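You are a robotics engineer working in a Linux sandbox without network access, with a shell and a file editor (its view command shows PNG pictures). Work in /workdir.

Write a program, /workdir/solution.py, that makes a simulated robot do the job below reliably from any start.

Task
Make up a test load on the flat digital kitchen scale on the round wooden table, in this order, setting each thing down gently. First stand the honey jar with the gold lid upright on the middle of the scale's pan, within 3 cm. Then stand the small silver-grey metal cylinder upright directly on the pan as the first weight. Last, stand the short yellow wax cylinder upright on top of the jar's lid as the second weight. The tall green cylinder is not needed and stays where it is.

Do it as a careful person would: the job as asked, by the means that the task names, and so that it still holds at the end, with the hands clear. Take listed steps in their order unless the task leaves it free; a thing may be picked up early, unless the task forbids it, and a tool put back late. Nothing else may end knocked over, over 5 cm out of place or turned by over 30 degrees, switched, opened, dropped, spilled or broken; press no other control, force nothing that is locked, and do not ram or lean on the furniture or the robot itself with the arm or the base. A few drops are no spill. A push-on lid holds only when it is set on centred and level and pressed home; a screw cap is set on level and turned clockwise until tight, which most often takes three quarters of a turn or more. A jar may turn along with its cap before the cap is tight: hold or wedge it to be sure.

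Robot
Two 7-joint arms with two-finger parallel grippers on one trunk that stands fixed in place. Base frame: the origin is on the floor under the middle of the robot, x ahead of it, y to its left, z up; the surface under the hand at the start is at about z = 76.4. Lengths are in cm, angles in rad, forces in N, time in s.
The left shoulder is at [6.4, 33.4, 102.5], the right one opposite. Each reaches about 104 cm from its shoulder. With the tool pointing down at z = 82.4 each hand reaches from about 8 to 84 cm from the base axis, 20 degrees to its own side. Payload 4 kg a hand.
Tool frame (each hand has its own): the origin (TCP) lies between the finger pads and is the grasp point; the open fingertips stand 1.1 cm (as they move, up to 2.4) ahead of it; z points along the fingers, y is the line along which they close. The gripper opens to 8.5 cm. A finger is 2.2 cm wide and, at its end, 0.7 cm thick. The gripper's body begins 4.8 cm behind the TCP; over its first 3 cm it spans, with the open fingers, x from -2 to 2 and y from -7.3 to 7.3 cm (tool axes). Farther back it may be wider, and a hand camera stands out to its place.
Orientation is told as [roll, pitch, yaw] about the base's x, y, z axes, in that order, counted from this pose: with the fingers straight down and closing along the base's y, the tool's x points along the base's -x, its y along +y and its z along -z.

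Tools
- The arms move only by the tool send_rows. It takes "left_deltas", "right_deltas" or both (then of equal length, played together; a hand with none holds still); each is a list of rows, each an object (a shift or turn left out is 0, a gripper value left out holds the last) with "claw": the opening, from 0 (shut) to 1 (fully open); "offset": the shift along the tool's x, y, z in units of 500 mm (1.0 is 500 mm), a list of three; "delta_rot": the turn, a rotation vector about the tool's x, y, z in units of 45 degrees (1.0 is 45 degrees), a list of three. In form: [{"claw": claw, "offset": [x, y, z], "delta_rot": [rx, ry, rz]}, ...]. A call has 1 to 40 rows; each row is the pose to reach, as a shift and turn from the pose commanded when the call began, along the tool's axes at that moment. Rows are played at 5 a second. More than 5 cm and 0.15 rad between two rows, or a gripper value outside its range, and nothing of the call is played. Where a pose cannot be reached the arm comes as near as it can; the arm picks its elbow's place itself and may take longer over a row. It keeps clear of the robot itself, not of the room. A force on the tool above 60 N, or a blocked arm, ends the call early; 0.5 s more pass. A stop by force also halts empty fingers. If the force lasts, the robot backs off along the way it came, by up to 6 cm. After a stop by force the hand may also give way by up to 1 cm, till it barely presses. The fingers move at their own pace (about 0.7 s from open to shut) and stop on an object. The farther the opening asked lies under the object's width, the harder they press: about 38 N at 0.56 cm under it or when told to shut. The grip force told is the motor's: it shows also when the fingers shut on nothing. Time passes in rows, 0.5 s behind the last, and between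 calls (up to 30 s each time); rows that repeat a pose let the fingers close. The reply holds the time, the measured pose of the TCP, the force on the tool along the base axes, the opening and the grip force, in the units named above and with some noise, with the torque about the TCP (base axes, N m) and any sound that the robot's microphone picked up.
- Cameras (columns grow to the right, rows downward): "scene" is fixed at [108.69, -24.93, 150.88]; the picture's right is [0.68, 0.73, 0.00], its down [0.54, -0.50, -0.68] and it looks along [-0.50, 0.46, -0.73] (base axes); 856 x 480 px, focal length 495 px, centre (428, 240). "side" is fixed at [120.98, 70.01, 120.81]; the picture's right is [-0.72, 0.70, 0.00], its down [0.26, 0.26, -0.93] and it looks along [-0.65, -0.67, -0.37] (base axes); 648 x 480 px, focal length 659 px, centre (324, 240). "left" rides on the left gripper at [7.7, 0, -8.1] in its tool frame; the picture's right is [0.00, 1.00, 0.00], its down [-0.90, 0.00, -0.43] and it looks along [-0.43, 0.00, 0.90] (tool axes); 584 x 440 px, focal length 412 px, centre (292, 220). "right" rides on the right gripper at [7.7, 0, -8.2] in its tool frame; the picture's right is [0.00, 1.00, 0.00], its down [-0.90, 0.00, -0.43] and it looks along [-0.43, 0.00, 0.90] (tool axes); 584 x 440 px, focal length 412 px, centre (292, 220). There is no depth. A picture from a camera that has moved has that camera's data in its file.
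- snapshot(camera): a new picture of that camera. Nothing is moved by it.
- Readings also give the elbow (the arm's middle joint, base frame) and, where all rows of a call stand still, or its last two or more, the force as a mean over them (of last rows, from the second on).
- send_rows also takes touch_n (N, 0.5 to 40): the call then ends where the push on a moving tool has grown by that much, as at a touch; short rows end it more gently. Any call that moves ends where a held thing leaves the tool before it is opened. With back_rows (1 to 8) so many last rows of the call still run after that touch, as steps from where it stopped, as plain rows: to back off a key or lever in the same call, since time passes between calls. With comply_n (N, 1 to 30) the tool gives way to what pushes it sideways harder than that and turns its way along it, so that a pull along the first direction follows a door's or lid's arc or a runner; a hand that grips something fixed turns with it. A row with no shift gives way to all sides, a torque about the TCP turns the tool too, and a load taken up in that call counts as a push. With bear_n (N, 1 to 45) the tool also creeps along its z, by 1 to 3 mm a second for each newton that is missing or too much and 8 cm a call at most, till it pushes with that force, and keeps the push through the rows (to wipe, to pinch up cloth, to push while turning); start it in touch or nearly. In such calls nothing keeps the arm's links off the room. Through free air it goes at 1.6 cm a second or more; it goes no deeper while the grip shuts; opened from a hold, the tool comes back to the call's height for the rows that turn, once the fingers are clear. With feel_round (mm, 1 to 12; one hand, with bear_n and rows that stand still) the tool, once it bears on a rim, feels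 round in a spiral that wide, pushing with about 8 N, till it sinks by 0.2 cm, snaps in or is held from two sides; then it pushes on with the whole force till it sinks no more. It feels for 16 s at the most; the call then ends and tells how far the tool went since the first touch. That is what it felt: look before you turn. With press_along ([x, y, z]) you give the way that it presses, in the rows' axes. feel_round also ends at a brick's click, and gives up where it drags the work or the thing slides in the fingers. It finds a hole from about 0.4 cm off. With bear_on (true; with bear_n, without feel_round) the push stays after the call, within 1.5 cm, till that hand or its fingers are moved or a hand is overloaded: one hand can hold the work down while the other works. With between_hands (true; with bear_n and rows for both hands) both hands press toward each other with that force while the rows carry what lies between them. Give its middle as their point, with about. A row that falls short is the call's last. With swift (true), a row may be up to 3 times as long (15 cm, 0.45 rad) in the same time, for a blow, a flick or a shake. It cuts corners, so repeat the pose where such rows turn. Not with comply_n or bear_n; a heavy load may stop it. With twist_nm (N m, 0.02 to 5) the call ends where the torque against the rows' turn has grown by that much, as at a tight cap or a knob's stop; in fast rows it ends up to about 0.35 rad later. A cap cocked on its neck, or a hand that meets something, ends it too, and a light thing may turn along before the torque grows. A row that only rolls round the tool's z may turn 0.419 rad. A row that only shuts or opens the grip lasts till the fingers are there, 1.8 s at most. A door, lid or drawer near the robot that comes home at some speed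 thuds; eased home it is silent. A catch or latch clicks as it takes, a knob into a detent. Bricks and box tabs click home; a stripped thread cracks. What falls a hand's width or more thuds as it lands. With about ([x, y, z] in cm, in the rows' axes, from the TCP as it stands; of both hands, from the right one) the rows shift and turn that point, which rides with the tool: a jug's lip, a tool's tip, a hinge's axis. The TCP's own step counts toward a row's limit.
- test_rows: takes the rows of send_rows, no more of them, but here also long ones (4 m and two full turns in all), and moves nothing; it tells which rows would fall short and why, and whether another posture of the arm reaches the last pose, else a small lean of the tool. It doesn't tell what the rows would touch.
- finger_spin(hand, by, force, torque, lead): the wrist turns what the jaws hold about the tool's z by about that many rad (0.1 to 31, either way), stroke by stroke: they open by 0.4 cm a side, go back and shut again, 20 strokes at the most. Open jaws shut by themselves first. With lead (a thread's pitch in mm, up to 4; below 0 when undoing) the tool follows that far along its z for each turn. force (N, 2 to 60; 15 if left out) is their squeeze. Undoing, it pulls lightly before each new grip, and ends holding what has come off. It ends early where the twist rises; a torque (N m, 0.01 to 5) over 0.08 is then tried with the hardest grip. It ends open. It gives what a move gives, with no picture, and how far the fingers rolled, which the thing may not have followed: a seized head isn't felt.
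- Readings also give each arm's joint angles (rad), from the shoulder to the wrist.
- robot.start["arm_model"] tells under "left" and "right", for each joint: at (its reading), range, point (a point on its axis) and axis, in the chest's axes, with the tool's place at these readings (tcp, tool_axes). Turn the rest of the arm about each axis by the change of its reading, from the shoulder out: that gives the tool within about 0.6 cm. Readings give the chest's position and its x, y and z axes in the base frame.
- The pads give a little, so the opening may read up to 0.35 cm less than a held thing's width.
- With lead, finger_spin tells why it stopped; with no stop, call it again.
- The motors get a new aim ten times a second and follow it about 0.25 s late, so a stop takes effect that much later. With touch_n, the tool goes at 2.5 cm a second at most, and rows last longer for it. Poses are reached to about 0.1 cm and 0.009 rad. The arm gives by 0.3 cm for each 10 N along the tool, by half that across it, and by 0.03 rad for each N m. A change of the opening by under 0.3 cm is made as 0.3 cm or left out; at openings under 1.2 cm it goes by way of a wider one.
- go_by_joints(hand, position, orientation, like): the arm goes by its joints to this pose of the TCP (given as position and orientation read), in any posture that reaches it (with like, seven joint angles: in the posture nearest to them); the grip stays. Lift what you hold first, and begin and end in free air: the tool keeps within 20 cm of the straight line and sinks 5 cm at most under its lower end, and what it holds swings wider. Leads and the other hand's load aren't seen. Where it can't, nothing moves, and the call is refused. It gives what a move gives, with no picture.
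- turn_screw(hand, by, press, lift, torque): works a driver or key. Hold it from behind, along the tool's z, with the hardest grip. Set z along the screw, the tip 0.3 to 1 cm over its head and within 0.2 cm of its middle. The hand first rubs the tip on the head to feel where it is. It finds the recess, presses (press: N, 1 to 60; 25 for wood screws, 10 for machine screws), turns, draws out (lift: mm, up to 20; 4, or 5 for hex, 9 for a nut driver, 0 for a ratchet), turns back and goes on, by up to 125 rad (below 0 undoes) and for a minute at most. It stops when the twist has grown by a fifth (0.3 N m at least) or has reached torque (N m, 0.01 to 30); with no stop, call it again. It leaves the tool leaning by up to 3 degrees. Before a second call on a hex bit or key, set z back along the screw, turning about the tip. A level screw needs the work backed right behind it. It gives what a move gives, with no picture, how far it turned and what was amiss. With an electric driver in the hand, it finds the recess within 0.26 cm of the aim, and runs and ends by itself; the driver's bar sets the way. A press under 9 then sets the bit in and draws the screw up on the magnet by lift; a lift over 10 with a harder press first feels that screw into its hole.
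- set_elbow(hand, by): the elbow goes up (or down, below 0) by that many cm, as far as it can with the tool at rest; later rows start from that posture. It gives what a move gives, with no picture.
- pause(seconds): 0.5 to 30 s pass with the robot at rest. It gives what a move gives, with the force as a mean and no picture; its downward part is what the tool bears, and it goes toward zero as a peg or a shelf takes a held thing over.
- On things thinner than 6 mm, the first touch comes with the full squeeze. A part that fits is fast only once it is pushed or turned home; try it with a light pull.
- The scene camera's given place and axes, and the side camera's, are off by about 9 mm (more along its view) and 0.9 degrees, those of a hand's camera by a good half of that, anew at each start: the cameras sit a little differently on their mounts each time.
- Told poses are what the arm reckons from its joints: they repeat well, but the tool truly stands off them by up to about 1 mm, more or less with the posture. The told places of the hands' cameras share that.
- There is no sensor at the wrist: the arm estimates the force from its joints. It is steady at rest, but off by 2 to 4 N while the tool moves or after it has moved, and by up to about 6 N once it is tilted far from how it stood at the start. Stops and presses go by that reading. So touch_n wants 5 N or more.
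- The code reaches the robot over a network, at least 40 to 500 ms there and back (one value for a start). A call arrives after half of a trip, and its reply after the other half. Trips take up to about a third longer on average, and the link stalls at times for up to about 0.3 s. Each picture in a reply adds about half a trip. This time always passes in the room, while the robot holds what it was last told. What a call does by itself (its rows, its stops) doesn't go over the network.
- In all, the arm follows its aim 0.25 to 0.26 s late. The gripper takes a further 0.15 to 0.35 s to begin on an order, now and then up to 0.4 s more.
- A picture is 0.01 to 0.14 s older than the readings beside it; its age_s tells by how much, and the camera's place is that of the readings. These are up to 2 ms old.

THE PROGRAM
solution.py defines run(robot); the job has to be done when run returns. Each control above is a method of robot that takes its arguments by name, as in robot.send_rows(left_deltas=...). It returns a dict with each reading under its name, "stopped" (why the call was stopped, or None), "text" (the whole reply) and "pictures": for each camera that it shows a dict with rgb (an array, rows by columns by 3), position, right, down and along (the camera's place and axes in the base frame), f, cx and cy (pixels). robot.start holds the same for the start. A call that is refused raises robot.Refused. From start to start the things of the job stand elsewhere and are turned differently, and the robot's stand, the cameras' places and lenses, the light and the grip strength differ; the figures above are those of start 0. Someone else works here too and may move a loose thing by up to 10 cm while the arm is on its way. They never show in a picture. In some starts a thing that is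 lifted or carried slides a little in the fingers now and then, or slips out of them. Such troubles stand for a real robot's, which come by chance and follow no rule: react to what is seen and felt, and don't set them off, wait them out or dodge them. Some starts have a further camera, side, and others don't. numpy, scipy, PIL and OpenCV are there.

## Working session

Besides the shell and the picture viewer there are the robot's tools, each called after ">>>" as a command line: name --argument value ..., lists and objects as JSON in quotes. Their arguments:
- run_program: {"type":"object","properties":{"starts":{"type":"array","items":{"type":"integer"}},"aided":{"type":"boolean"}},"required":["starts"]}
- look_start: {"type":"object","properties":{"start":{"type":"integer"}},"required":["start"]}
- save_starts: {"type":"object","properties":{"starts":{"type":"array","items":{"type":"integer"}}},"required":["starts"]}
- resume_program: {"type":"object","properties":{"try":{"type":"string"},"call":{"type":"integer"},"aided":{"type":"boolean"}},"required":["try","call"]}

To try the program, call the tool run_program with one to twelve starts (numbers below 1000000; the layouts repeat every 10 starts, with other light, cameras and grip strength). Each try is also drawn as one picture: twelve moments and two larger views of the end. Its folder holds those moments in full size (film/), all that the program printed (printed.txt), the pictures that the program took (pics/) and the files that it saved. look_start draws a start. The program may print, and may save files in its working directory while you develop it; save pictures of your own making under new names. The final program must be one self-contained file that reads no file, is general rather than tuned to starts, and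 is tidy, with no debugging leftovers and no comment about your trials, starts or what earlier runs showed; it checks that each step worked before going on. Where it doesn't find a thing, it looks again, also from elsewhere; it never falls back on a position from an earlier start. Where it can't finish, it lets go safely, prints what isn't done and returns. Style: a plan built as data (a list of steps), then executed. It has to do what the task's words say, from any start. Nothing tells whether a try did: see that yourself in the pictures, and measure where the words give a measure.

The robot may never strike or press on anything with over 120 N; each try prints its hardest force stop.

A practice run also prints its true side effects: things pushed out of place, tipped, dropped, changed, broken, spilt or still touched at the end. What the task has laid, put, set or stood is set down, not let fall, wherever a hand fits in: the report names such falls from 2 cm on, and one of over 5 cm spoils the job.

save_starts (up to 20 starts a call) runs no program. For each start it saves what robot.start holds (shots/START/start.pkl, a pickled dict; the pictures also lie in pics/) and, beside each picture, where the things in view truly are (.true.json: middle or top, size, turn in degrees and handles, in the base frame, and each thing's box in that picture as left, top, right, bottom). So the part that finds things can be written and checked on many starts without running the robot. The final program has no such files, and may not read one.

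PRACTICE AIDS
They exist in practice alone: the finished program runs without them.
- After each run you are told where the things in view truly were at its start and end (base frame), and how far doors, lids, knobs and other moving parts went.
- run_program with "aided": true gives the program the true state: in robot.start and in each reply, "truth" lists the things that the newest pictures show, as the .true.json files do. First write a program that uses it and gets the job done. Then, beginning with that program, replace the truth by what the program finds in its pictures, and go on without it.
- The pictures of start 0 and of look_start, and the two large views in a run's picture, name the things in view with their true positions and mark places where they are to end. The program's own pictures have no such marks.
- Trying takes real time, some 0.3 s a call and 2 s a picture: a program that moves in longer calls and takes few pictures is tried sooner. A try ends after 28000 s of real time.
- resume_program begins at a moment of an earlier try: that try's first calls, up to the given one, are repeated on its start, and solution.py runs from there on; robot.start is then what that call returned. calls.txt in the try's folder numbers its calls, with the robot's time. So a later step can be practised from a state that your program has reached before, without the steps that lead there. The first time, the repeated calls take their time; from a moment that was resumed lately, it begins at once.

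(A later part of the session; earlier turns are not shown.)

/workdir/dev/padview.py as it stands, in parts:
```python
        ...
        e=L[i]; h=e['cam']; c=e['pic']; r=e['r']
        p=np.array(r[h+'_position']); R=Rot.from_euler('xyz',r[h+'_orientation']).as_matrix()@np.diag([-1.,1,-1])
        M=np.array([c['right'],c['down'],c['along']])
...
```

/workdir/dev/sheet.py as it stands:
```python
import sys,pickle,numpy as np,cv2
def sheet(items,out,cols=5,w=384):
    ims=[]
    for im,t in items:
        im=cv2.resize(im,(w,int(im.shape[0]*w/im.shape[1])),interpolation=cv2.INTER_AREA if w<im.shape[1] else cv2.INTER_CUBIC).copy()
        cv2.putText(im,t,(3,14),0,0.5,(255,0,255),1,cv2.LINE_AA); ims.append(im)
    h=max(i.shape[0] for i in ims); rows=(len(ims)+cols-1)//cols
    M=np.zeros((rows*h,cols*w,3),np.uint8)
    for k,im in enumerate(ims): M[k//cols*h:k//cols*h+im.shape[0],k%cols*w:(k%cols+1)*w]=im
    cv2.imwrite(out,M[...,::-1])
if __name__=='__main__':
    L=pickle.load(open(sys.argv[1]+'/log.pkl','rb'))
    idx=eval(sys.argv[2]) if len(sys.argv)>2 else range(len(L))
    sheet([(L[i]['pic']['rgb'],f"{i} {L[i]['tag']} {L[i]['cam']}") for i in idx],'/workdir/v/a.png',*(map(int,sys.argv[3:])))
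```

View /workdir/v/a.png

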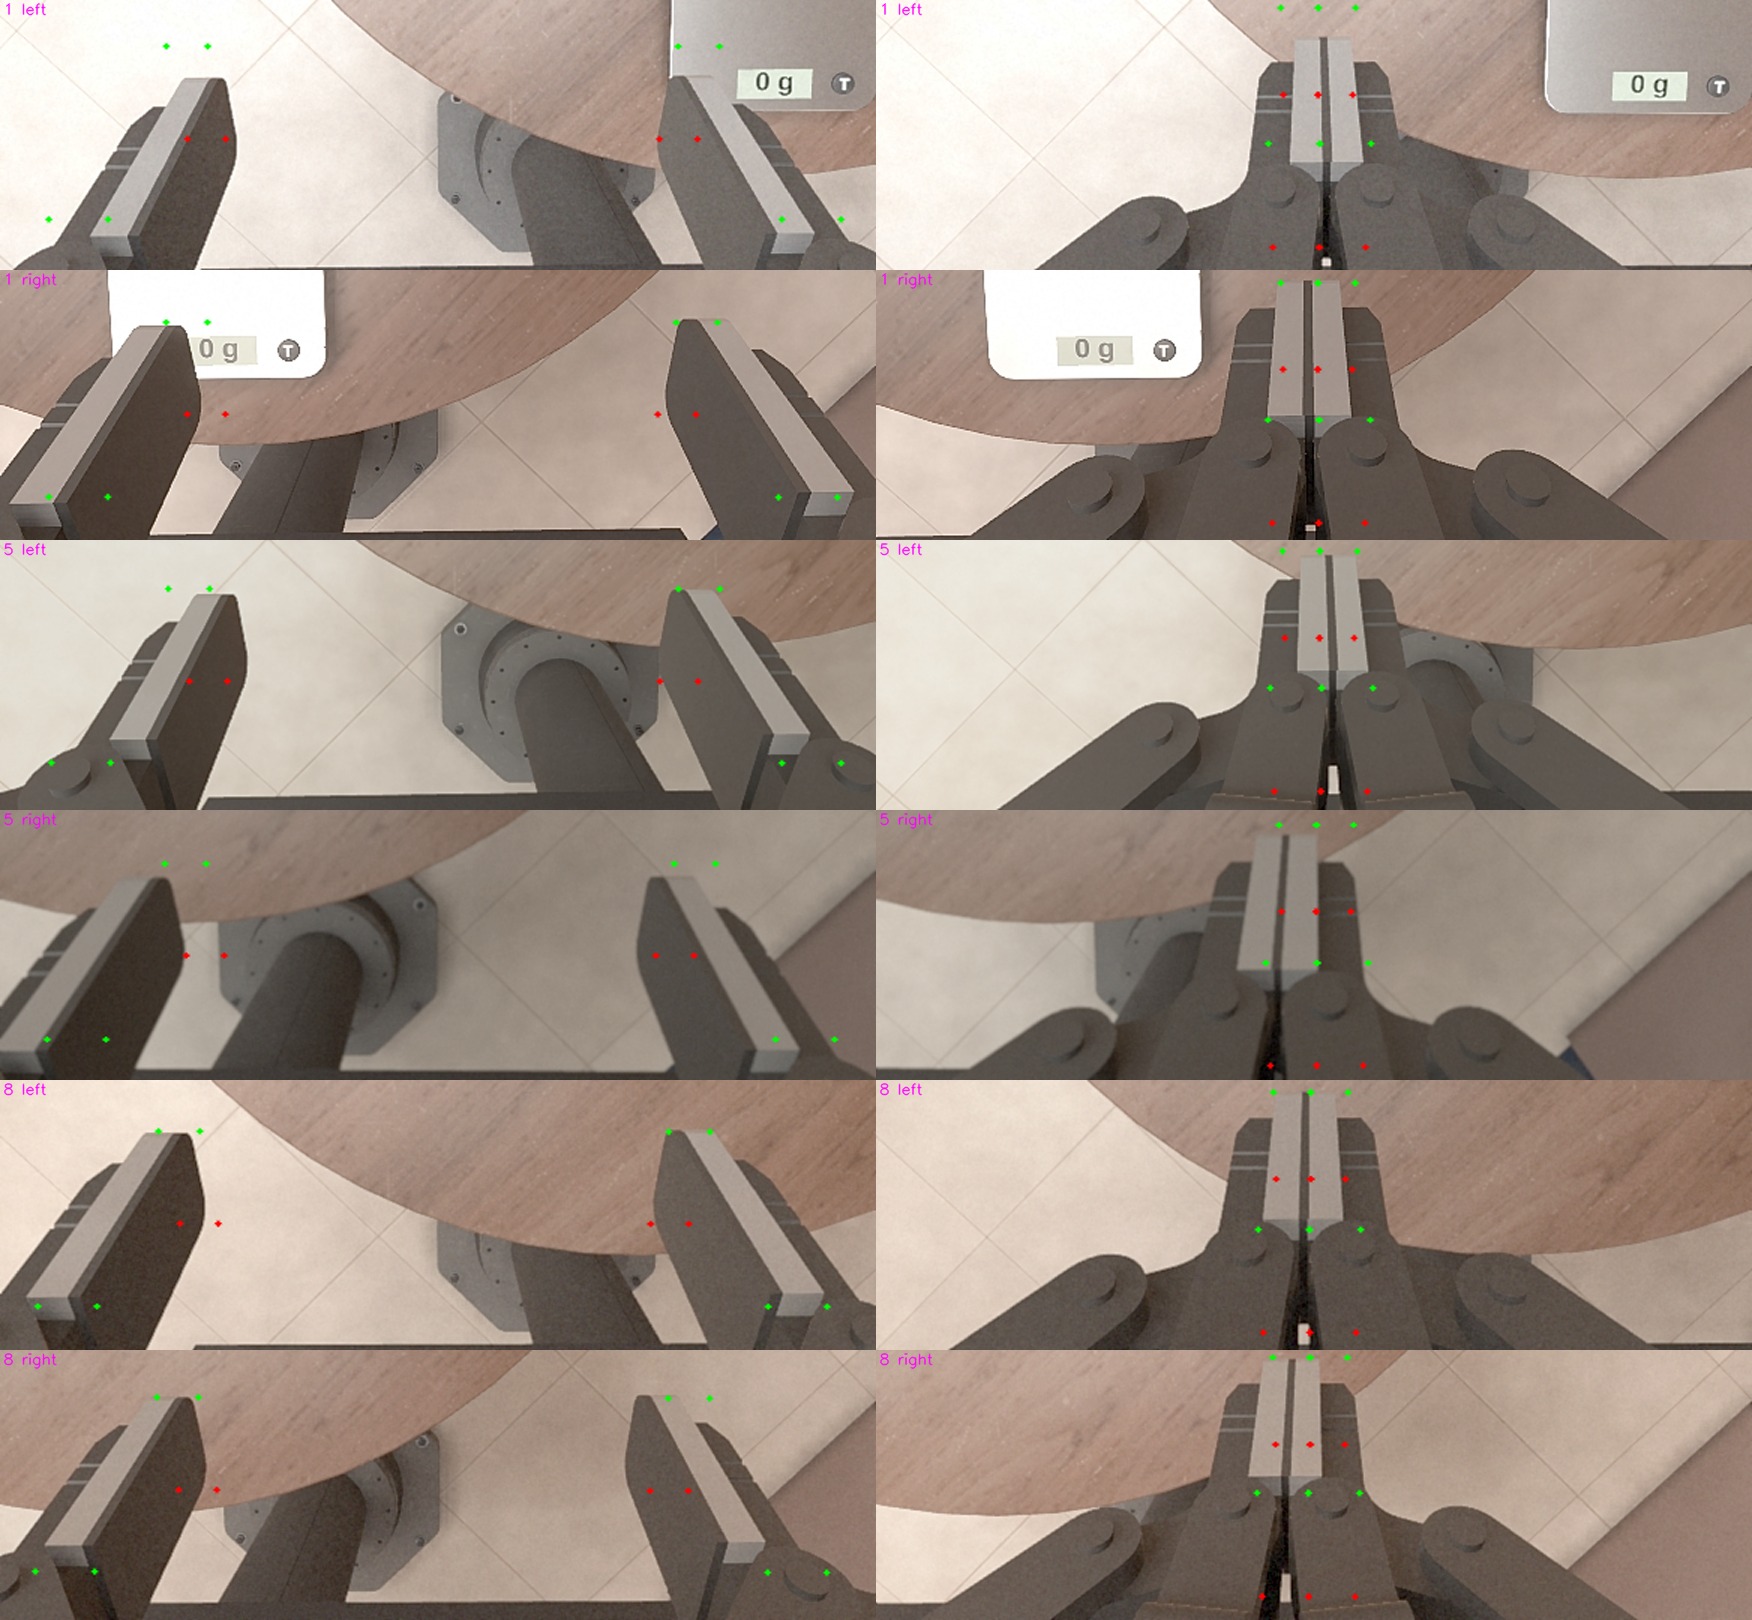

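```bash
cd /workdir/dev; cat > p0_head.py <<'E'
"""Make up a test load on the kitchen scale: honey jar, metal weight, wax weight.

The hand cameras are calibrated on the finger pads, then the known outlines of the things
are fitted to the edges in their pictures. Each step of PLAN is a pick and place that is
watched all the way, ends with a set-down by touch, and is checked before the next begins.
Lengths are in cm, angles in rad, and places in the base frame unless said otherwise.
"""
from dataclasses import dataclass, replace
from itertools import product

import cv2
import numpy as np
from scipy.spatial.transform import Rotation

UP = np.array([0.0, 0.0, 1.0])
TABLE_Z = 76.4
PAN_Z = TABLE_Z + 1.8
FULL_OPENING = 8.5


@dataclass(frozen=True)
class Shape:
    """A round thing: its colour and its stacked sections as (radius, from, to) along its axis."""
    name: str
    colour: str
    sections: tuple

    @property
    def radius(self):
        return max(section[0] for section in self.sections)

    @property
    def height(self):
        return self.sections[-1][2]


JAR = Shape("honey jar", "yellow", ((3.5, 0.3, 7.0), (2.98, 8.5, 9.8)))
METAL = Shape("metal cylinder", "grey", ((1.2, 0.0, 4.0),))
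WAX = Shape("wax cylinder", "yellow", ((1.9, 0.0, 4.5),))
GREEN = Shape("green cylinder", "green", ((1.8, 0.0, 8.0),))


# ---------------------------------------------------------------- geometry

def unit(vectors):
    return vectors / np.maximum(np.linalg.norm(vectors, axis=-1, keepdims=True), 1e-9)


def heading(angle):
    """Level unit vectors for angles counted from the base's x."""
    return np.stack([np.cos(angle), np.sin(angle), np.zeros_like(angle)], -1)


def bearing(vector):
    return np.arctan2(vector[1], vector[0])


def wrap(angle):
    return (angle + np.pi) % (2 * np.pi) - np.pi


def level_distance(a, b):
    return np.hypot(*(a - b)[:2])


def grid(*axes):
    return np.stack(np.meshgrid(*axes, indexing="ij"), -1).reshape(-1, len(axes))


def fingertip(opening):
    """How far the fingertips stand ahead of the TCP, from the gripper's linkage."""
    return np.sqrt(5.75 ** 2 - (opening / 2 - 0.55) ** 2) - 3.3


def finger_boxes(opening):
    """The fingers and their links as boxes (x, y and z ranges) in the tool frame."""
    half, tip = opening / 2, fingertip(opening)
    boxes = [((-1.1, 1.1), (half, half + 0.8), (tip - 3.8, tip)),
             ((-0.8, 0.8), (half, half + 1.6), (tip - 3.8, tip - 0.9)),
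             ((-1.5, 1.5), (half + 0.1, half + 2.0), (tip - 5.2, tip - 3.6)),
             ((-0.8, 0.8), (half + 1.0, half + 3.6), (tip - 6.0, tip - 4.0))]
    return boxes + [(x, (-y[1], -y[0]), z) for x, y, z in boxes]


@dataclass(frozen=True)
class Thing:
    """Where a round thing is: its middle, its axis from foot to top, and how well it was seen."""
    shape: Shape
    middle: np.ndarray
    axis: np.ndarray
    quality: float = 1.0

    @property
    def upright(self):
        return self.axis[2] > 0.9

    @property
    def foot(self):
        return self.middle - self.axis * self.shape.height / 2

    @property
    def top(self):
        return self.middle + self.axis * self.shape.height / 2

    def surface(self):
        """Points on the cylinder that encloses the thing."""
        across = unit(np.cross(self.axis, [0.6, 0.64, 0.48]))
        along, angle = grid(np.linspace(-0.5, 0.5, 5), np.arange(16) * np.pi / 8).T[..., None]
        ring = np.cos(angle) * across + np.sin(angle) * np.cross(self.axis, across)
        return self.middle + along * self.shape.height * self.axis + self.shape.radius * ring

    def distance(self, points):
        """Signed distance of points from the cylinder that encloses the thing."""
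        along = (points - self.middle) @ self.axis
        radial = np.linalg.norm(points - self.middle - along[..., None] * self.axis, axis=-1)
        return box_distance(np.stack([radial - self.shape.radius,
                                      np.abs(along) - self.shape.height / 2], -1))


@dataclass(frozen=True)
class Scale:
    """Where the scale is: the middle of its top and the way from its display to its pan."""
    middle: np.ndarray
    yaw: float
    quality: float = 1.0

    LENGTH, WIDTH, CORNER = 22.0, 17.0, 1.8
    PAN_OFFSET, PAN_HALF = 1.8, 7.0
    DISPLAY, DISPLAY_SIZE = (-8.6, 0.0), (2.5, 6.0)
    BUTTON, BUTTON_RADIUS = (-8.6, -5.5), 0.9

    @property
    def axes(self):
        return np.array([heading(self.yaw), heading(self.yaw + np.pi / 2), UP])

    @property
    def pan(self):
        return self.middle + self.PAN_OFFSET * self.axes[0]

    def distance(self, points):
        local = (points - self.middle) @ self.axes.T
        return box_distance(np.abs(local + UP) - [self.LENGTH / 2, self.WIDTH / 2, 1.0])


def box_distance(excess):
    """Signed distance from how far points exceed a body's half sizes along each of its axes."""
    return np.linalg.norm(np.maximum(excess, 0), axis=-1) + np.minimum(excess.max(-1), 0)

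E
cat > p1_vision.py <<'E'

# ---------------------------------------------------------------- pictures

class View:
    """A hand camera's picture, with its place corrected for how the camera sits on its mount."""

    def __init__(self, picture, mount):
        axes = np.array([picture["right"], picture["down"], picture["along"]], float)
        self.position = np.array(picture["position"], float) + mount[:3] @ axes
        self.axes = Rotation.from_rotvec([0, 0, -mount[3]]).as_matrix() @ axes
        self.focal = picture["f"]
        self.centre = np.array([picture["cx"], picture["cy"]]) - 0.5
        red, green, blue = np.moveaxis(np.log(np.asarray(picture["rgb"], np.float32) + 12), -1, 0)
        self.tones = np.dstack([(red + green + blue) / 3, red - green, green - blue])
        self.clear = np.zeros(red.shape, np.float32)
        self.clear[3:-3, 3:-3] = 1
        self._gradients = {}

    def project(self, points):
        local = (points - self.position) @ self.axes.T
        return self.centre + self.focal * local[..., :2] / np.maximum(local[..., 2:], 0.5)

    def pixels_per_cm(self, point):
        return self.focal / max((point - self.position) @ self.axes[2], 4.0)

    def hide(self, points):
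        """Leave out the part of the picture that a convex body covers."""
        hull = cv2.convexHull(np.round(self.project(points)).astype(np.int32))
        cv2.fillConvexPoly(self.clear, hull, 0)
        cv2.polylines(self.clear, [hull], True, 0, 7)

    def sample(self, image, points):
        return self._at(image, self.project(points))

    def edges(self, points, steps, blur, aside=0.0):
        """For short outline pieces: the edge strength along each, its length, and whether it shows."""
        if blur not in self._gradients:
            smooth = cv2.GaussianBlur(self.tones, (0, 0), blur)
            self._gradients[blur] = [cv2.Sobel(smooth, -1, dx, 1 - dx, scale=blur / 8) for dx in (1, 0)]
        pixels = self.project(points)
        tangent = self.project(points + 0.01 * steps) - pixels
        length = 100 * np.linalg.norm(tangent, axis=-1)
        tangent = unit(tangent).astype(np.float32)
        pixels = pixels + aside * tangent[..., ::-1] * [1, -1]
        gx, gy = (self._at(gradient, pixels) for gradient in self._gradients[blur])
        tx, ty = tangent[..., :1], tangent[..., 1:]
        strength = np.linalg.norm(gx * ty - gy * tx, axis=-1) - np.linalg.norm(gx * tx + gy * ty, axis=-1)
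        return strength, length, self._at(self.clear, pixels)

    @staticmethod
    def _at(image, pixels):
        return cv2.remap(image, pixels.astype(np.float32), None, cv2.INTER_LINEAR)

    def colour(self, name):
        """How much each pixel is of the named colour, from 0 to 1."""
        _, red, green = np.moveaxis(cv2.GaussianBlur(self.tones, (0, 0), 1.5), -1, 0)
        margin = {"yellow": np.minimum(green - np.abs(red) - 0.08, red + 0.15) / 0.15,
                  "green": (np.minimum(-red, green) - 0.08) / 0.1,
                  "grey": (0.3 - np.hypot(red, green)) / 0.15}[name]
        return np.clip(margin, 0, 1) * self.clear


def edge_score(view, outline, blur):
    """For each of a batch of outlines, how much of it runs along edges; hidden parts count a little."""
    strength, length, shows = view.edges(*outline, blur)
    merit = np.sign(strength) * np.log1p(np.abs(strength) / 0.012)
    return (length * (shows * merit + (1 - shows) * 0.4)).sum(1) / (length.sum(1) + 1e-6)


def edge_support(view, outline):
    """For one outline: the share of its visible part that lies on an edge, and the share that shows."""
    strength, length, shows = view.edges(*outline, 1.2)
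    best = np.max([strength] + [view.edges(*outline, 1.2, aside)[0] for aside in (-1, 1)], 0)
    beside = np.mean([view.edges(*outline, 1.2, aside)[0] for aside in (-4, 4)], 0)
    seen = length * shows
    on_edge = np.clip((best - np.maximum(beside, 0) - 0.004) / 0.008, 0, 1)
    return (seen * on_edge).sum() / (seen.sum() + 1e-6), seen.sum() / (length.sum() + 1e-6)


def fit(view, outline_of, guesses, spread, blur):
    """The parameters whose outline fits the edges best, by a search that narrows round the best guess."""
    best = guesses[np.argmax(edge_score(view, outline_of(guesses), blur))]
    random = np.random.default_rng(0)
    for turn in range(10):
        trials = best + random.normal(size=(25 * len(best), len(best))) * spread * 0.68 ** turn
        trials[0] = best
        scores = edge_score(view, outline_of(trials), max(1.2, blur / 2 ** (turn // 3)))
        best = trials[np.argsort(scores)[-3:]].mean(0)
    return best


def polyline(corners, spacing):
    """Middles and steps of short pieces along a line through the corners."""
    parts = [np.linspace(a, b, max(1, round(np.linalg.norm(np.subtract(b, a)) / spacing)), endpoint=False)
             for a, b in zip(corners, corners[1:])]
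    points = np.vstack(parts + [corners[-1]])
    return (points[1:] + points[:-1]) / 2, np.diff(points, axis=0)


def joined(outlines):
    return [np.concatenate(part, -2) for part in zip(*outlines)]


def arc(centre, radius, start, stop, count):
    return list(np.array([*centre, 0]) + radius * heading(np.linspace(start, stop, count)))


# ---------------------------------------------------------------- the camera's mount

def fit_mount(view, position, rotation, opening):
    """The camera's shift and roll on its mount, from the light strips on the open finger pads."""
    tip, inner, outer = fingertip(opening) + PAD_DZ, opening / 2 + 0.1, opening / 2 + 0.76
    strip = [(inner, tip - 3.75), (inner, tip), (outer, tip), (outer, tip - 3.75), (inner, tip - 3.75)]
    points, steps = joined([polyline([(PAD_X, side * y, z) for y, z in strip], 0.16) for side in (1, -1)])

    def seen_with(mounts, tool_points):
        local = (position + tool_points @ rotation.T - view.position) @ view.axes.T - mounts[:, None, :3]
        return view.position + local @ Rotation.from_rotvec(mounts[:, 3:] * UP).as_matrix() @ view.axes

    def outline_of(mounts):
        moved = seen_with(mounts, points)
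        return moved, seen_with(mounts, points + steps) - moved

    def lightness(mounts, y):
        line = np.array([(PAD_X, side * y, tip - z) for side in (1, -1) for z in np.linspace(1.5, 3.6, 6)])
        return view.sample(smooth, seen_with(mounts, line))

    smooth = cv2.GaussianBlur(view.tones[..., 0], (0, 0), 2)
    shifts = np.arange(-1.2, 1.21, 0.08)
    guesses = grid(shifts, shifts, shifts, [0.0])
    darker = np.maximum(lightness(guesses, inner - 0.15), lightness(guesses, outer + 0.15))
    contrast = np.minimum(lightness(guesses, (inner + outer) / 2) - darker, 0.3).mean(1)
    mount = fit(view, outline_of, guesses[np.argsort(contrast)[-2000:]], np.array([0.06, 0.06, 0.06, 0.01]), 2.4)
    return mount, edge_support(view, outline_of(mount[None]))[0]

PAD_DZ, PAD_X = 0.0, 1.1

# ---------------------------------------------------------------- the scale

def scale_outline(poses, part):
    """The scale's rim, or the edges of its display and button, for a batch of (x, y, yaw)."""
    if part == "rim":
        x, y = Scale.LENGTH / 2 - Scale.CORNER, Scale.WIDTH / 2 - Scale.CORNER
        corners = [point for k, centre in enumerate([(x, y), (-x, y), (-x, -y), (x, -y)])
                   for point in arc(centre, Scale.CORNER, k * np.pi / 2, (k + 1) * np.pi / 2, 4)]
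        points, steps = polyline(corners + corners[:1], 1.0)
    else:
        signs = np.array([(1, 1), (-1, 1), (-1, -1), (1, -1), (1, 1)])
        window = [(*corner, 0) for corner in Scale.DISPLAY + signs * Scale.DISPLAY_SIZE / 2]
        points, steps = joined([polyline(window, 0.6),
                                polyline(arc(Scale.BUTTON, Scale.BUTTON_RADIUS, 0, 2 * np.pi, 13), 1.0)])
    turns = Rotation.from_rotvec(-poses[:, 2:] * UP).as_matrix()
    return points @ turns + np.c_[poses[:, :2], np.full(len(poses), PAN_Z)][:, None], steps @ turns


def find_scale(view):
    """The best match for the scale in a view."""
    def whole(poses):
        return joined([scale_outline(poses, "rim"), scale_outline(poses, "controls")])

    places = grid(*[np.arange(-40, 41, 1.0) + centre for centre in view.position[:2]])
    places = places[view.sample(view.clear, np.c_[places, np.full(len(places), PAN_Z)][None])[0] > 0]
    blur = round(0.45 * view.pixels_per_cm(view.position * [1, 1, 0] + UP * PAN_Z), 1)
    leads = []
    for yaw in np.radians(np.arange(0, 180, 6)):
        points, steps = scale_outline(np.array([[0, 0, yaw]]), "rim")
        points = points[:, ::2] + np.pad(places, ((0, 0), (0, 1)))[:, None]
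        scores = edge_score(view, (points, steps[:, ::2]), blur)
        leads.append((scores.max(), *places[scores.argmax()], yaw))
    found = []
    for (_, x, y, yaw), half_turn in product(sorted(leads)[-3:], (0, np.pi)):
        guesses = np.array([x, y, yaw + half_turn]) + grid(*np.outer([0.4, 0.4, 0.03], np.arange(-2, 3)))
        pose = fit(view, whole, guesses, np.array([0.25, 0.25, 0.02]), blur / 2)
        rim, shown = edge_support(view, scale_outline(pose[None], "rim"))
        controls, controls_shown = edge_support(view, scale_outline(pose[None], "controls"))
        quality = rim * min(1.0, shown / 0.7) * (0.5 + 0.5 * controls * min(1.0, controls_shown / 0.6))
        found.append(Scale(np.array([*pose[:2], PAN_Z]), wrap(pose[2]), quality))
    return max(found, key=lambda scale: scale.quality)


# ---------------------------------------------------------------- round things

def round_outline(view, shape, middles, axes):
    """The visible rims and flanks of a round thing for a batch of poses. The jar on end shows its lid."""
    angles = (np.arange(28) - 13.5) * np.pi / 14
    to_camera = view.position - middles
    level = (to_camera * axes).sum(1, keepdims=True)
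    facing = unit(to_camera - level * axes)
    across = np.cross(axes, facing)
    away = np.maximum((to_camera * facing).sum(1, keepdims=True), 1e-6)
    ring = np.cos(angles)[:, None] * facing[:, None] + np.sin(angles)[:, None] * across[:, None]
    lid_only = shape is JAR and axes[0, 2] > 0.7
    pieces = []
    for radius, low, high in shape.sections[-1:] if lid_only else shape.sections:
        low, high = low - shape.height / 2, high - shape.height / 2
        limb = np.minimum(radius / away, 1.0)
        ring_steps = np.cross(axes[:, None], ring) * radius * np.pi / 14
        for end, faces in [(high, level > high), (low, level < low)][:1 if lid_only else 2]:
            shows = faces | (np.cos(angles) > limb)
            pieces.append(((middles + end * axes)[:, None] + radius * ring, ring_steps * shows[..., None]))
        for side in () if lid_only else (1, -1):
            flank = middles + radius * (limb * facing + side * np.sqrt(1 - limb ** 2) * across)
            points = flank[:, None] + np.linspace(low, high, 17)[1::2, None] * axes[:, None]
            pieces.append((points, np.repeat((axes * (limb < 1) * (high - low) / 8)[:, None], 8, 1)))
    return joined(pieces)


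def judged(view, thing):
    """The thing with a quality from 0 to 1: how well its outline and colour match the view."""
    shape = thing.shape
    support, shown = edge_support(view, round_outline(view, shape, thing.middle[None], thing.axis[None]))
    radius, low, high = shape.sections[-1]
    part = replace(thing, shape=replace(shape, sections=((radius, 0, high - low),)),
                   middle=thing.top - thing.axis * (high - low) / 2)
    inside = np.zeros(view.clear.shape, np.uint8)
    cv2.fillConvexPoly(inside, cv2.convexHull(np.round(view.project(part.surface())).astype(np.int32)), 1)
    colour = (view.colour(shape.colour) * inside).sum() / ((view.clear * inside).sum() + 1)
    return replace(thing, quality=support * min(1.0, shown / 0.55) * min(1.0, 0.25 + 1.5 * colour))


def fit_resting(view, shape, middle, upright, reach):
    """The best fit of a thing that stands or lies within reach of the given middle."""
    def pose_of(params):
        middles = np.c_[params[:, :2], np.full(len(params), middle[2])]
        if upright:
            return middles, np.tile(UP, (len(params), 1))
        axes = heading(params[:, 2])
        return middles - axes * (shape.height - sum(shape.sections[-1][1:])) * -0.5, axes

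    step = shape.sections[-1][0] / 5
    offsets = np.arange(-round(reach / step), round(reach / step) + 1) * step
    ranges = [middle[0] + offsets, middle[1] + offsets]
    if not upright:
        ranges.append(np.radians(np.arange(0, 360 if shape is JAR else 180, 12)))
    blur = round(max(1.2, 0.6 * step * view.pixels_per_cm(middle)) / 0.6) * 0.6
    best = fit(view, lambda params: round_outline(view, shape, *pose_of(params)), grid(*ranges),
               np.array([step / 2, step / 2, 0.1])[:len(ranges)], blur)
    middles, axes = pose_of(best[None])
    return judged(view, Thing(shape, middles[0], axes[0]))


def colour_spots(view, shape, height, count):
    """Places at a height where the picture has a patch of the thing's colour and size."""
    cell, size = 0.25, 361
    places = view.position * [1, 1, 0] + grid(*[(np.arange(size) - size // 2) * cell] * 2, [height])
    places = places.reshape(size, size, 3)
    radius = shape.sections[-1][0] / cell
    clear, colour = (view.sample(image, places) for image in (view.clear, view.colour(shape.colour)))

    def mean(image, width):
        return cv2.GaussianBlur(image * clear, (0, 0), width) / (cv2.GaussianBlur(clear, (0, 0), width) + 0.05)

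    strength = mean(colour, 0.6 * radius)
    if shape.colour == "grey":
        light, red, green = np.moveaxis(view.sample(view.tones, places), -1, 0)
        duller, lighter = (mean(x, 0.5 * radius) - mean(x, 1.5 * radius) for x in (-red - green, light))
        strength = strength * (np.maximum(duller, 0) + 0.4 * np.abs(lighter)) * 5
    peaks = (strength == cv2.dilate(strength, np.ones((2 * round(radius) + 1,) * 2))) & (strength * clear > 0.1)
    return places[peaks][np.argsort(-strength[peaks])][:count]
E
cat > ev.py <<'E'
import pickle,glob,sys,time,numpy as np
exec(open('/workdir/dev/p0_head.py').read()+open('/workdir/dev/p1_vision.py').read())
from sheet import sheet
NAMES={JAR:'honey jar',METAL:'solder ingot',WAX:'cake of wax',GREEN:'bar of polishing compound'}
def pose(r,h): return np.array(r[h+'_position']), Rotation.from_euler('xyz',r[h+'_orientation']).as_matrix()@np.diag([-1.,1,-1])
def mounts(L):
    M={}
    for e in L[:2]:
        h=e['cam']; M[h]=fit_mount(View(e['pic'],np.zeros(4)),*pose(e['r'],h),e['r'][h+'_grip_width'])
    return M
def view(e,M):
    h=e['cam']; v=View(e['pic'],M[h][0]); p,R=pose(e['r'],h)
    for b in finger_boxes(e['r'][h+'_grip_width']): v.hide(p+grid(*b)@R.T)
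    return v
def draw(im,v,outline,col=(0,255,0)):
    P,S=outline; 
    for p,s in zip(P[0],np.broadcast_to(S,P.shape)[0]):
        if np.linalg.norm(s)>0: cv2.circle(im,tuple(int(x*16) for x in v.project(p)),16,col,-1,cv2.LINE_AA,4)
def logs(pat='005'):
    for f in sorted(glob.glob(f'/workdir/runs/{pat}_*/log.pkl')): yield f.split('/')[-2],pickle.load(open(f,'rb'))
E
cat > t1.py <<'E'
from ev import *
for n,L in logs():
    t=time.time(); M=mounts(L); t=time.time()-t
    s=''
    for e in L[4:6]:
        h=e['cam']; m,q=fit_mount(View(e['pic'],np.zeros(4)),*pose(e['r'],h),e['r'][h+'_grip_width'])
        s+=f" | {np.round(M[h][0],3)} q={M[h][1]:.2f} again {np.round(m-M[h][0],2)} {q:.2f}"
    print(n,f'{t:.1f}',s)
E
python3 t1.py
```

```text
005_start1 0.4  | [-0.177 -0.684 -0.504 -0.008] q=0.70 again [0.08 0.01 0.08 0.01] 0.71 | [0.119 0.11  0.736 0.005] q=0.76 again [ 0.   -0.    0.01  0.  ] 0.75
005_start10 0.4  | [-0.419 -0.222  0.612 -0.013] q=0.70 again [ 0.09  0.06 -0.09  0.01] 0.65 | [-0.199 -0.51   0.648 -0.001] q=0.76 again [0.04 0.   0.06 0.  ] 0.78
005_start11 0.4  | [-0.966 -0.568 -0.389  0.006] q=0.61 again [-0.05 -0.1  -0.05  0.  ] 0.66 | [-0.239 -0.428  0.062 -0.006] q=0.70 again [ 0.06 -0.04  0.13  0.01] 0.70
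005_start12 0.4  | [ 0.152 -0.577  0.141  0.001] q=0.90 again [ 0.01  0.11 -0.04 -0.  ] 0.72 | [ 0.11  -0.517  0.312 -0.016] q=0.75 again [ 0.02  0.03 -0.03  0.  ] 0.74
005_start2 0.4  | [ 0.365 -0.418  0.744  0.001] q=0.79 again [-0.01  0.09 -0.11 -0.  ] 0.84 | [-0.091  0.31   0.023 -0.011] q=0.69 again [ 0.11 -0.04  0.07  0.01] 0.67
005_start3 0.4  | [-0.534 -0.546  0.502 -0.014] q=0.76 again [ 0.03 -0.01 -0.05  0.  ] 0.82 | [-0.127 -0.175 -0.131 -0.002] q=0.63 again [-0.05 -0.01  0.04 -0.  ] 0.69
005_start4 0.4  | [ 0.091 -0.237  0.869  0.009] q=0.75 again [-0.03  0.01  0.02 -0.  ] 0.86 | [-0.07  -0.021  0.08  -0.007] q=0.66 again [-0.02  0.03 -0.1  -0.  ] 0.71
005_start5 0.3  | [-0.198 -0.241 -0.709  0.008] q=0.68 again [-0.11  0.14 -0.19 -0.01] 0.70 | [ 0.498 -0.157  0.481 -0.001] q=0.87 again [-0.03  0.05 -0.13 -0.01] 0.80
005_start6 0.3  | [ 0.304 -0.606  0.546 -0.006] q=0.78 again [0.04 0.03 0.01 0.  ] 0.78 | [-0.405 -0.176  0.471 -0.007] q=0.75 again [ 0.02 -0.16  0.25  0.  ] 0.83
005_start7 0.3  | [ 0.298 -0.068  0.529  0.003] q=0.70 again [-0.   -0.05  0.11 -0.01] 0.73 | [-0.412 -0.393  0.252 -0.012] q=0.72 again [0.04 0.   0.   0.  ] 0.71
005_start8 0.3  | [ 0.045  0.049  0.294 -0.003] q=0.70 again [-0.06  0.02  0.05 -0.  ] 0.71 | [ 0.309 -0.089 -0.556 -0.007] q=0.69 again [ 0.09 -0.05  0.15  0.01] 0.73
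005_start9 0.3  | [ 0.203 -0.291 -0.177 -0.005] q=0.70 again [-0.    0.02 -0.1   0.  ] 0.69 | [ 0.023 -0.432 -0.357 -0.013] q=0.83 again [ 0.07 -0.06  0.18  0.01] 0.80
```

```bash
cd /workdir/dev; cat > t2.py <<'E'
from ev import *
A=[]
for n,L in logs():
    a=[]
    for e in L:
        h=e['cam']
        if h in('left','right'):
            p,R=pose(e['r'],h); c=e['pic']; ax=np.array([c['right'],c['down'],c['along']])
            a.append([*(R.T@(c['position']-p)),*Rotation.from_matrix(ax@R@Rotation.from_matrix([[0,1,0],[-.9026,0,-.4305],[-.4305,0,.9026]]).as_matrix().T).as_rotvec()])
    A+=a
print(np.round(np.mean(A,0),4),np.round(np.std(A,0),4))
E2={}
for n,L in logs():
    M=mounts(L)
    for e in L:
        if e['cam'] not in('left','right') or e['tag'].split()[0] not in('over','hover','down','survey','back','up'): continue
        v=view(e,M)
        for t in e['truth']:
            for sh,nm in NAMES.items():
                if t['name']==nm and t['tilt']==0:
                    mid=np.array([*t['centre'][:2],t['foot_top_z'][0]+sh.height/2])
                    if not v.sample(v.clear,(mid+UP*sh.height*.5)[None,None])[0,0] and not e['tag'].startswith('down'): continue
                    th=fit_resting(v,sh,mid+[.4,-.3,0],True,sh.sections[-1][0])
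                    d=th.middle-mid; az=bearing(v.axes[0])+np.pi/2
                    E2.setdefault((sh.name,e['tag']),[]).append([d@heading(az),d@heading(az+np.pi/2),th.quality])
for k,a in sorted(E2.items()):
    a=np.array(a)
    if len(a)>5: print(k,len(a),'mean',np.round(np.median(a[:,:2],0),2),'sd',np.round(a[:,:2].std(0),2),'max',np.round(np.abs(a[:,:2]).max(),2),'q',np.round(np.percentile(a[:,2],[0,20,50]),2))
E
time python3 t2.py
```

```text
[ 7.7235e+00  1.3200e-02 -8.2028e+00 -1.0000e-04 -2.0000e-04  2.0000e-04] [0.0726 0.0626 0.0605 0.0012 0.001  0.001 ]
('green cylinder', 'down jar') 12 mean [ 0.45 -0.06] sd [2.12 1.29] max 3.94 q [0. 0. 0.]
('green cylinder', 'down metal') 8 mean [2.93 0.45] sd [1.72 1.51] max 3.71 q [0. 0. 0.]
('green cylinder', 'down wax') 8 mean [3.21 1.53] sd [1.78 0.94] max 3.74 q [0. 0. 0.]
('green cylinder', 'over jar') 6 mean [0.14 0.01] sd [0.52 0.17] max 1.44 q [1. 1. 1.]
('green cylinder', 'survey') 16 mean [0.18 0.  ] sd [0.4  0.22] max 1.54 q [1. 1. 1.]
('green cylinder', 'up jar') 12 mean [ 0.12 -0.03] sd [0.39 0.59] max 2.0 q [1. 1. 1.]
('honey jar', 'back jar') 12 mean [0.28 0.07] sd [0.27 0.26] max 0.97 q [0.64 0.65 0.75]
('honey jar', 'back metal') 7 mean [-0.13  0.17] sd [0.32 0.09] max 0.63 q [0.41 0.43 0.55]
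('honey jar', 'back wax') 7 mean [0.33 0.08] sd [0.09 0.06] max 0.55 q [0.72 1.   1.  ]
('honey jar', 'down jar') 12 mean [ 0.01 -0.06] sd [0.15 0.27] max 0.81 q [0.37 0.48 0.6 ]
('honey jar', 'down metal') 12 mean [4.76 2.96] sd [3.26 1.74] max 6.25 q [0. 0. 0.]
('honey jar', 'down wax') 8 mean [5.84 0.95] sd [1.77 1.67] max 6.27 q [0. 0. 0.]
('honey jar', 'hover jar') 12 mean [0.25 0.02] sd [0.29 0.26] max 0.94 q [0.43 0.53 0.72]
('honey jar', 'over jar') 12 mean [ 0.21 -0.1 ] sd [0.3  0.36] max 1.15 q [0.46 0.8  0.91]
('honey jar', 'survey') 16 mean [ 0.07 -0.03] sd [0.46 0.36] max 1.38 q [0.26 0.42 0.71]
('honey jar', 'up jar') 12 mean [0.27 0.04] sd [0.4  0.25] max 1.43 q [0.75 0.96 1.  ]
('honey jar', 'up metal') 8 mean [-0.34  0.05] sd [0.25 0.13] max 0.61 q [0.78 0.82 0.86]
('honey jar', 'up wax') 7 mean [0.28 0.04] sd [0.23 0.08] max 0.45 q [0.69 1.   1.  ]
('metal cylinder', 'back metal') 8 mean [0.21 0.08] sd [0.12 0.05] max 0.31 q [0.83 0.84 0.9 ]
('metal cylinder', 'back wax') 7 mean [0.26 0.03] sd [0.08 0.09] max 0.38 q [0.75 0.83 0.95]
('metal cylinder', 'down jar') 12 mean [ 2.01 -1.79] sd [1.34 0.78] max 2.78 q [0. 0. 0.]
('metal cylinder', 'down metal') 12 mean [0.23 0.02] sd [0.52 0.33] max 1.58 q [0.   0.62 0.79]
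('metal cylinder', 'down wax') 8 mean [-0.86  1.66] sd [0.91 1.63] max 2.45 q [0. 0. 0.]
('metal cylinder', 'hover metal') 12 mean [0.18 0.04] sd [0.08 0.07] max 0.29 q [0.99 1.   1.  ]
('metal cylinder', 'over metal') 12 mean [0.17 0.07] sd [0.16 0.1 ] max 0.42 q [0.98 1.   1.  ]
('metal cylinder', 'survey') 17 mean [0.26 0.1 ] sd [0.3  0.22] max 0.77 q [0.75 0.88 0.98]
('metal cylinder', 'up jar') 8 mean [0.22 0.19] sd [0.48 0.2 ] max 1.57 q [0.92 0.99 1.  ]
('metal cylinder', 'up metal') 8 mean [0.17 0.08] sd [0.18 0.08] max 0.43 q [0.9  0.99 1.  ]
('metal cylinder', 'up wax') 7 mean [0.25 0.01] sd [0.11 0.09] max 0.46 q [0.8  0.85 0.98]
('wax cylinder', 'back wax') 7 mean [0.17 0.21] sd [0.68 0.07] max 1.71 q [0.62 0.66 0.78]
('wax cylinder', 'down jar') 12 mean [ 3.32 -2.49] sd [2.09 1.16] max 4.12 q [0. 0. 0.]
('wax cylinder', 'down metal') 12 mean [0.87 0.32] sd [2.05 1.44] max 3.91 q [0. 0. 0.]
('wax cylinder', 'down wax') 8 mean [0.16 0.03] sd [0.03 0.04] max 0.18 q [0.66 0.67 0.75]
('wax cylinder', 'hover wax') 8 mean [0.2  0.04] sd [0.03 0.04] max 0.23 q [1. 1. 1.]
('wax cylinder', 'over metal') 7 mean [0.07 0.  ] sd [0.14 0.08] max 0.37 q [1. 1. 1.]
('wax cylinder', 'over wax') 8 mean [0.2  0.07] sd [0.13 0.08] max 0.45 q [1. 1. 1.]
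('wax cylinder', 'survey') 21 mean [0.26 0.03] sd [0.29 0.16] max 0.86 q [1. 1. 1.]
('wax cylinder', 'up jar') 8 mean [0.22 0.15] sd [0.61 0.47] max 1.86 q [1. 1. 1.]
('wax cylinder', 'up wax') 7 mean [0.02 0.22] sd [0.27 0.21] max 0.63 q [0.59 0.75 0.79]
real	0m17.901s
user	0m17.488s
sys	0m0.753s
```

```bash
cd /workdir/dev; python3 - <<'E'
s=open('ev.py').read()
s=s.replace("def mounts(L):","""CAM_AX=np.array([[0,1,0],[-.9026,0,-.4305],[-.4305,0,.9026]]); CAM_P=np.array([7.72,0,-8.2])
def tool_of(c):
    R=np.array([c['right'],c['down'],c['along']]).T@CAM_AX
    return c['position']-R@CAM_P,R
def mounts(L):""")
s=s.replace("*pose(e['r'],h),e['r']","*tool_of(e['pic']),e['r']").replace("p,R=pose(e['r'],h)\n","p,R=tool_of(e['pic'])\n")
open('ev.py','w').write(s)
E
cat > t3.py <<'E'
from ev import *
from scipy.optimize import least_squares
D=[];items=[]
for n,L in logs():
    M=mounts(L); O={'left':[],'right':[]}; line=''
    for e in L:
        if e['cam'] not in O or e['tag'].split()[0] not in('over','hover','down','survey','back','up'): continue
        v=view(e,M)
        for t in e['truth']:
            for sh,nm in NAMES.items():
                if t['name']==nm and t['tilt']==0 and sh is not JAR:
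                    mid=np.array([*t['centre'][:2],t['foot_top_z'][0]+sh.height/2])
                    th=fit_resting(v,sh,mid,True,sh.sections[-1][0]/2)
                    if th.quality>0.62 and np.linalg.norm(th.middle-mid)<1.5: O[e['cam']].append((e['pic'],mid+UP*sh.height/4,v.project(th.middle+UP*sh.height/4)))
            if t['name']=='kitchen scale pan' and e['tag'].split()[0] in('survey','up'):
                t0=time.time(); sc=find_scale(v); d=sc.pan-t['top']
                line+=f" {sc.quality:.2f}/{np.linalg.norm(d):.1f}"
                if sc.quality>.5:
                    for c in ((9,7),(9,-7),(-9,7),(-9,-7)):
                        p=np.array(t['top'])+[c[0]-1.8,c[1],0]; q=sc.middle+np.array([*c,0])@sc.axes
                        # refit the size-free corner by local edge fit is skipped
                    O[e['cam']].append((e['pic'],np.array(t['top']),v.project(sc.pan)))
    print(n,line,f'{time.time()-t0:.1f}')
    for h in O:
        if len(O[h])<6: continue
        def res(m):
            r=[]
            for c,P,uv in O[h]:
                ax=np.array([c['right'],c['down'],c['along']]); d=Rotation.from_rotvec(-m[3:]).as_matrix()@(ax@(P-c['position'])-m[:3])
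                r+=list((np.array([291.5,219.5])+c['f']*d[:2]/d[2]-uv)*d[2]/c['f']/0.06)
            return np.r_[r,m[:3]/0.5,m[3:]/0.01]
        s=least_squares(res,np.zeros(6),loss='soft_l1'); m=s.x
        D.append(np.r_[m,M[h][0]]); 
D=np.array(D); np.set_printoptions(suppress=True,linewidth=200)
print('true mean',D[:,:6].mean(0).round(3),'sd',D[:,:6].std(0).round(3))
eq=D[:,:3]+np.cross(D[:,3:6],[0,2.2,9.5])
d=D[:,6:9]-eq; print('finger-true',d.mean(0).round(3),d.std(0).round(3),'roll',(D[:,9]-D[:,5]).std())
E
time python3 t3.py
```

```text
005_start1  0.81/0.5 1.00/0.4 0.20/76.6 0.17/77.3 1.00/0.2 0.95/0.5 0.99/0.5 0.8
005_start10  1.00/0.2 0.47/62.4 0.46/3.8 0.18/83.0 1.00/0.0 0.92/0.3 0.94/0.4 0.8
005_start11  0.45/0.7 1.00/0.1 0.22/66.9 0.20/80.2 0.67/1.1 1.00/0.3 1.00/0.3 0.8
005_start12  0.97/0.8 0.77/0.1 0.25/1.6 0.24/53.3 1.00/0.6 1.1
005_start2  0.97/0.2 0.74/0.3 0.23/1.2 0.23/52.0 1.00/0.2 0.99/0.2 1.00/0.2 0.8
005_start3  0.76/0.7 0.74/0.5 0.51/0.5 0.61/0.4 0.95/0.3 1.3
005_start4  0.24/52.2 1.00/0.1 0.23/81.4 0.37/0.6 0.97/0.2 0.99/0.1 0.95/0.1 0.8
005_start5  0.99/0.6 1.00/0.5 0.20/66.7 0.20/74.5 1.00/0.4 1.1
005_start6  0.98/0.2 0.78/0.3 0.22/1.1 0.31/51.9 1.00/0.1 1.00/0.2 1.1
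005_start7  0.90/0.6 1.00/0.1 0.21/73.7 0.19/77.4 1.00/0.4 1.00/0.4 1.00/0.3 0.8
005_start8  1.00/0.2 0.37/54.2 0.37/3.5 0.24/58.6 1.00/0.2 0.9
005_start9  0.86/0.2 0.86/0.2 0.41/0.1 0.36/0.6 1.00/0.1 0.98/0.1 1.00/0.1 0.8
true mean [ 0.003 -0.133  0.095 -0.001  0.001  0.   ] sd [0.288 0.271 0.431 0.006 0.004 0.008]
finger-true [-0.008 -0.15   0.11 ] [0.097 0.081 0.075] roll 0.007220980511228622
real	1m27.094s
user	1m30.700s
sys	0m2.789s
```

```bash
cd /workdir/dev; sed -i 's/^PAD_DZ, PAD_X = .*/PAD_DZ, PAD_X = -0.16, 1.0/' p1_vision.py; cat > t4.py <<'E'
from ev import *
items=[]
for n,L in logs():
    if n[4:] not in('start1','start4','start9','start7'): continue
    M=mounts(L); k=0
    for e in L:
        if e['cam'] not in M or e['tag'] not in('survey','hover jar','back jar','over wax','over metal'): continue
        v=view(e,M)
        for t in e['truth']:
            if t['name']=='honey jar':
                f=np.array([*t['centre'][:2],t['foot_top_z'][0]]); c=v.project(f+UP*6); r=int(8*v.pixels_per_cm(f+UP*7))
                if min(c)<20 or c[0]>560 or c[1]>420: continue
                S=380/(2*r); A=np.array([[S,0,190-S*c[0]],[0,S,190-S*c[1]]]); im=cv2.warpAffine(e['pic']['rgb'],A,(380,380),flags=cv2.INTER_CUBIC)
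                for (rr,z),col in zip(((2.98,9.8),(3,8.5),(3.5,7),(3.5,.3)),((255,0,0),(0,0,255),(0,255,0),(0,255,255))):
                    for q in v.project(f+UP*z+rr*heading(np.arange(24)*np.pi/12)): cv2.circle(im,tuple(int(x*16) for x in A@[*q,1]),20,col,-1,cv2.LINE_AA,4)
                items.append((im,n[4:]+' '+e['tag']))
e=[e for e in L if e['tag']=='held jar'][0]
sheet(items[:15],'../v/a.png',5,380)
E
python3 t4.py
```

```text
(no output)
```

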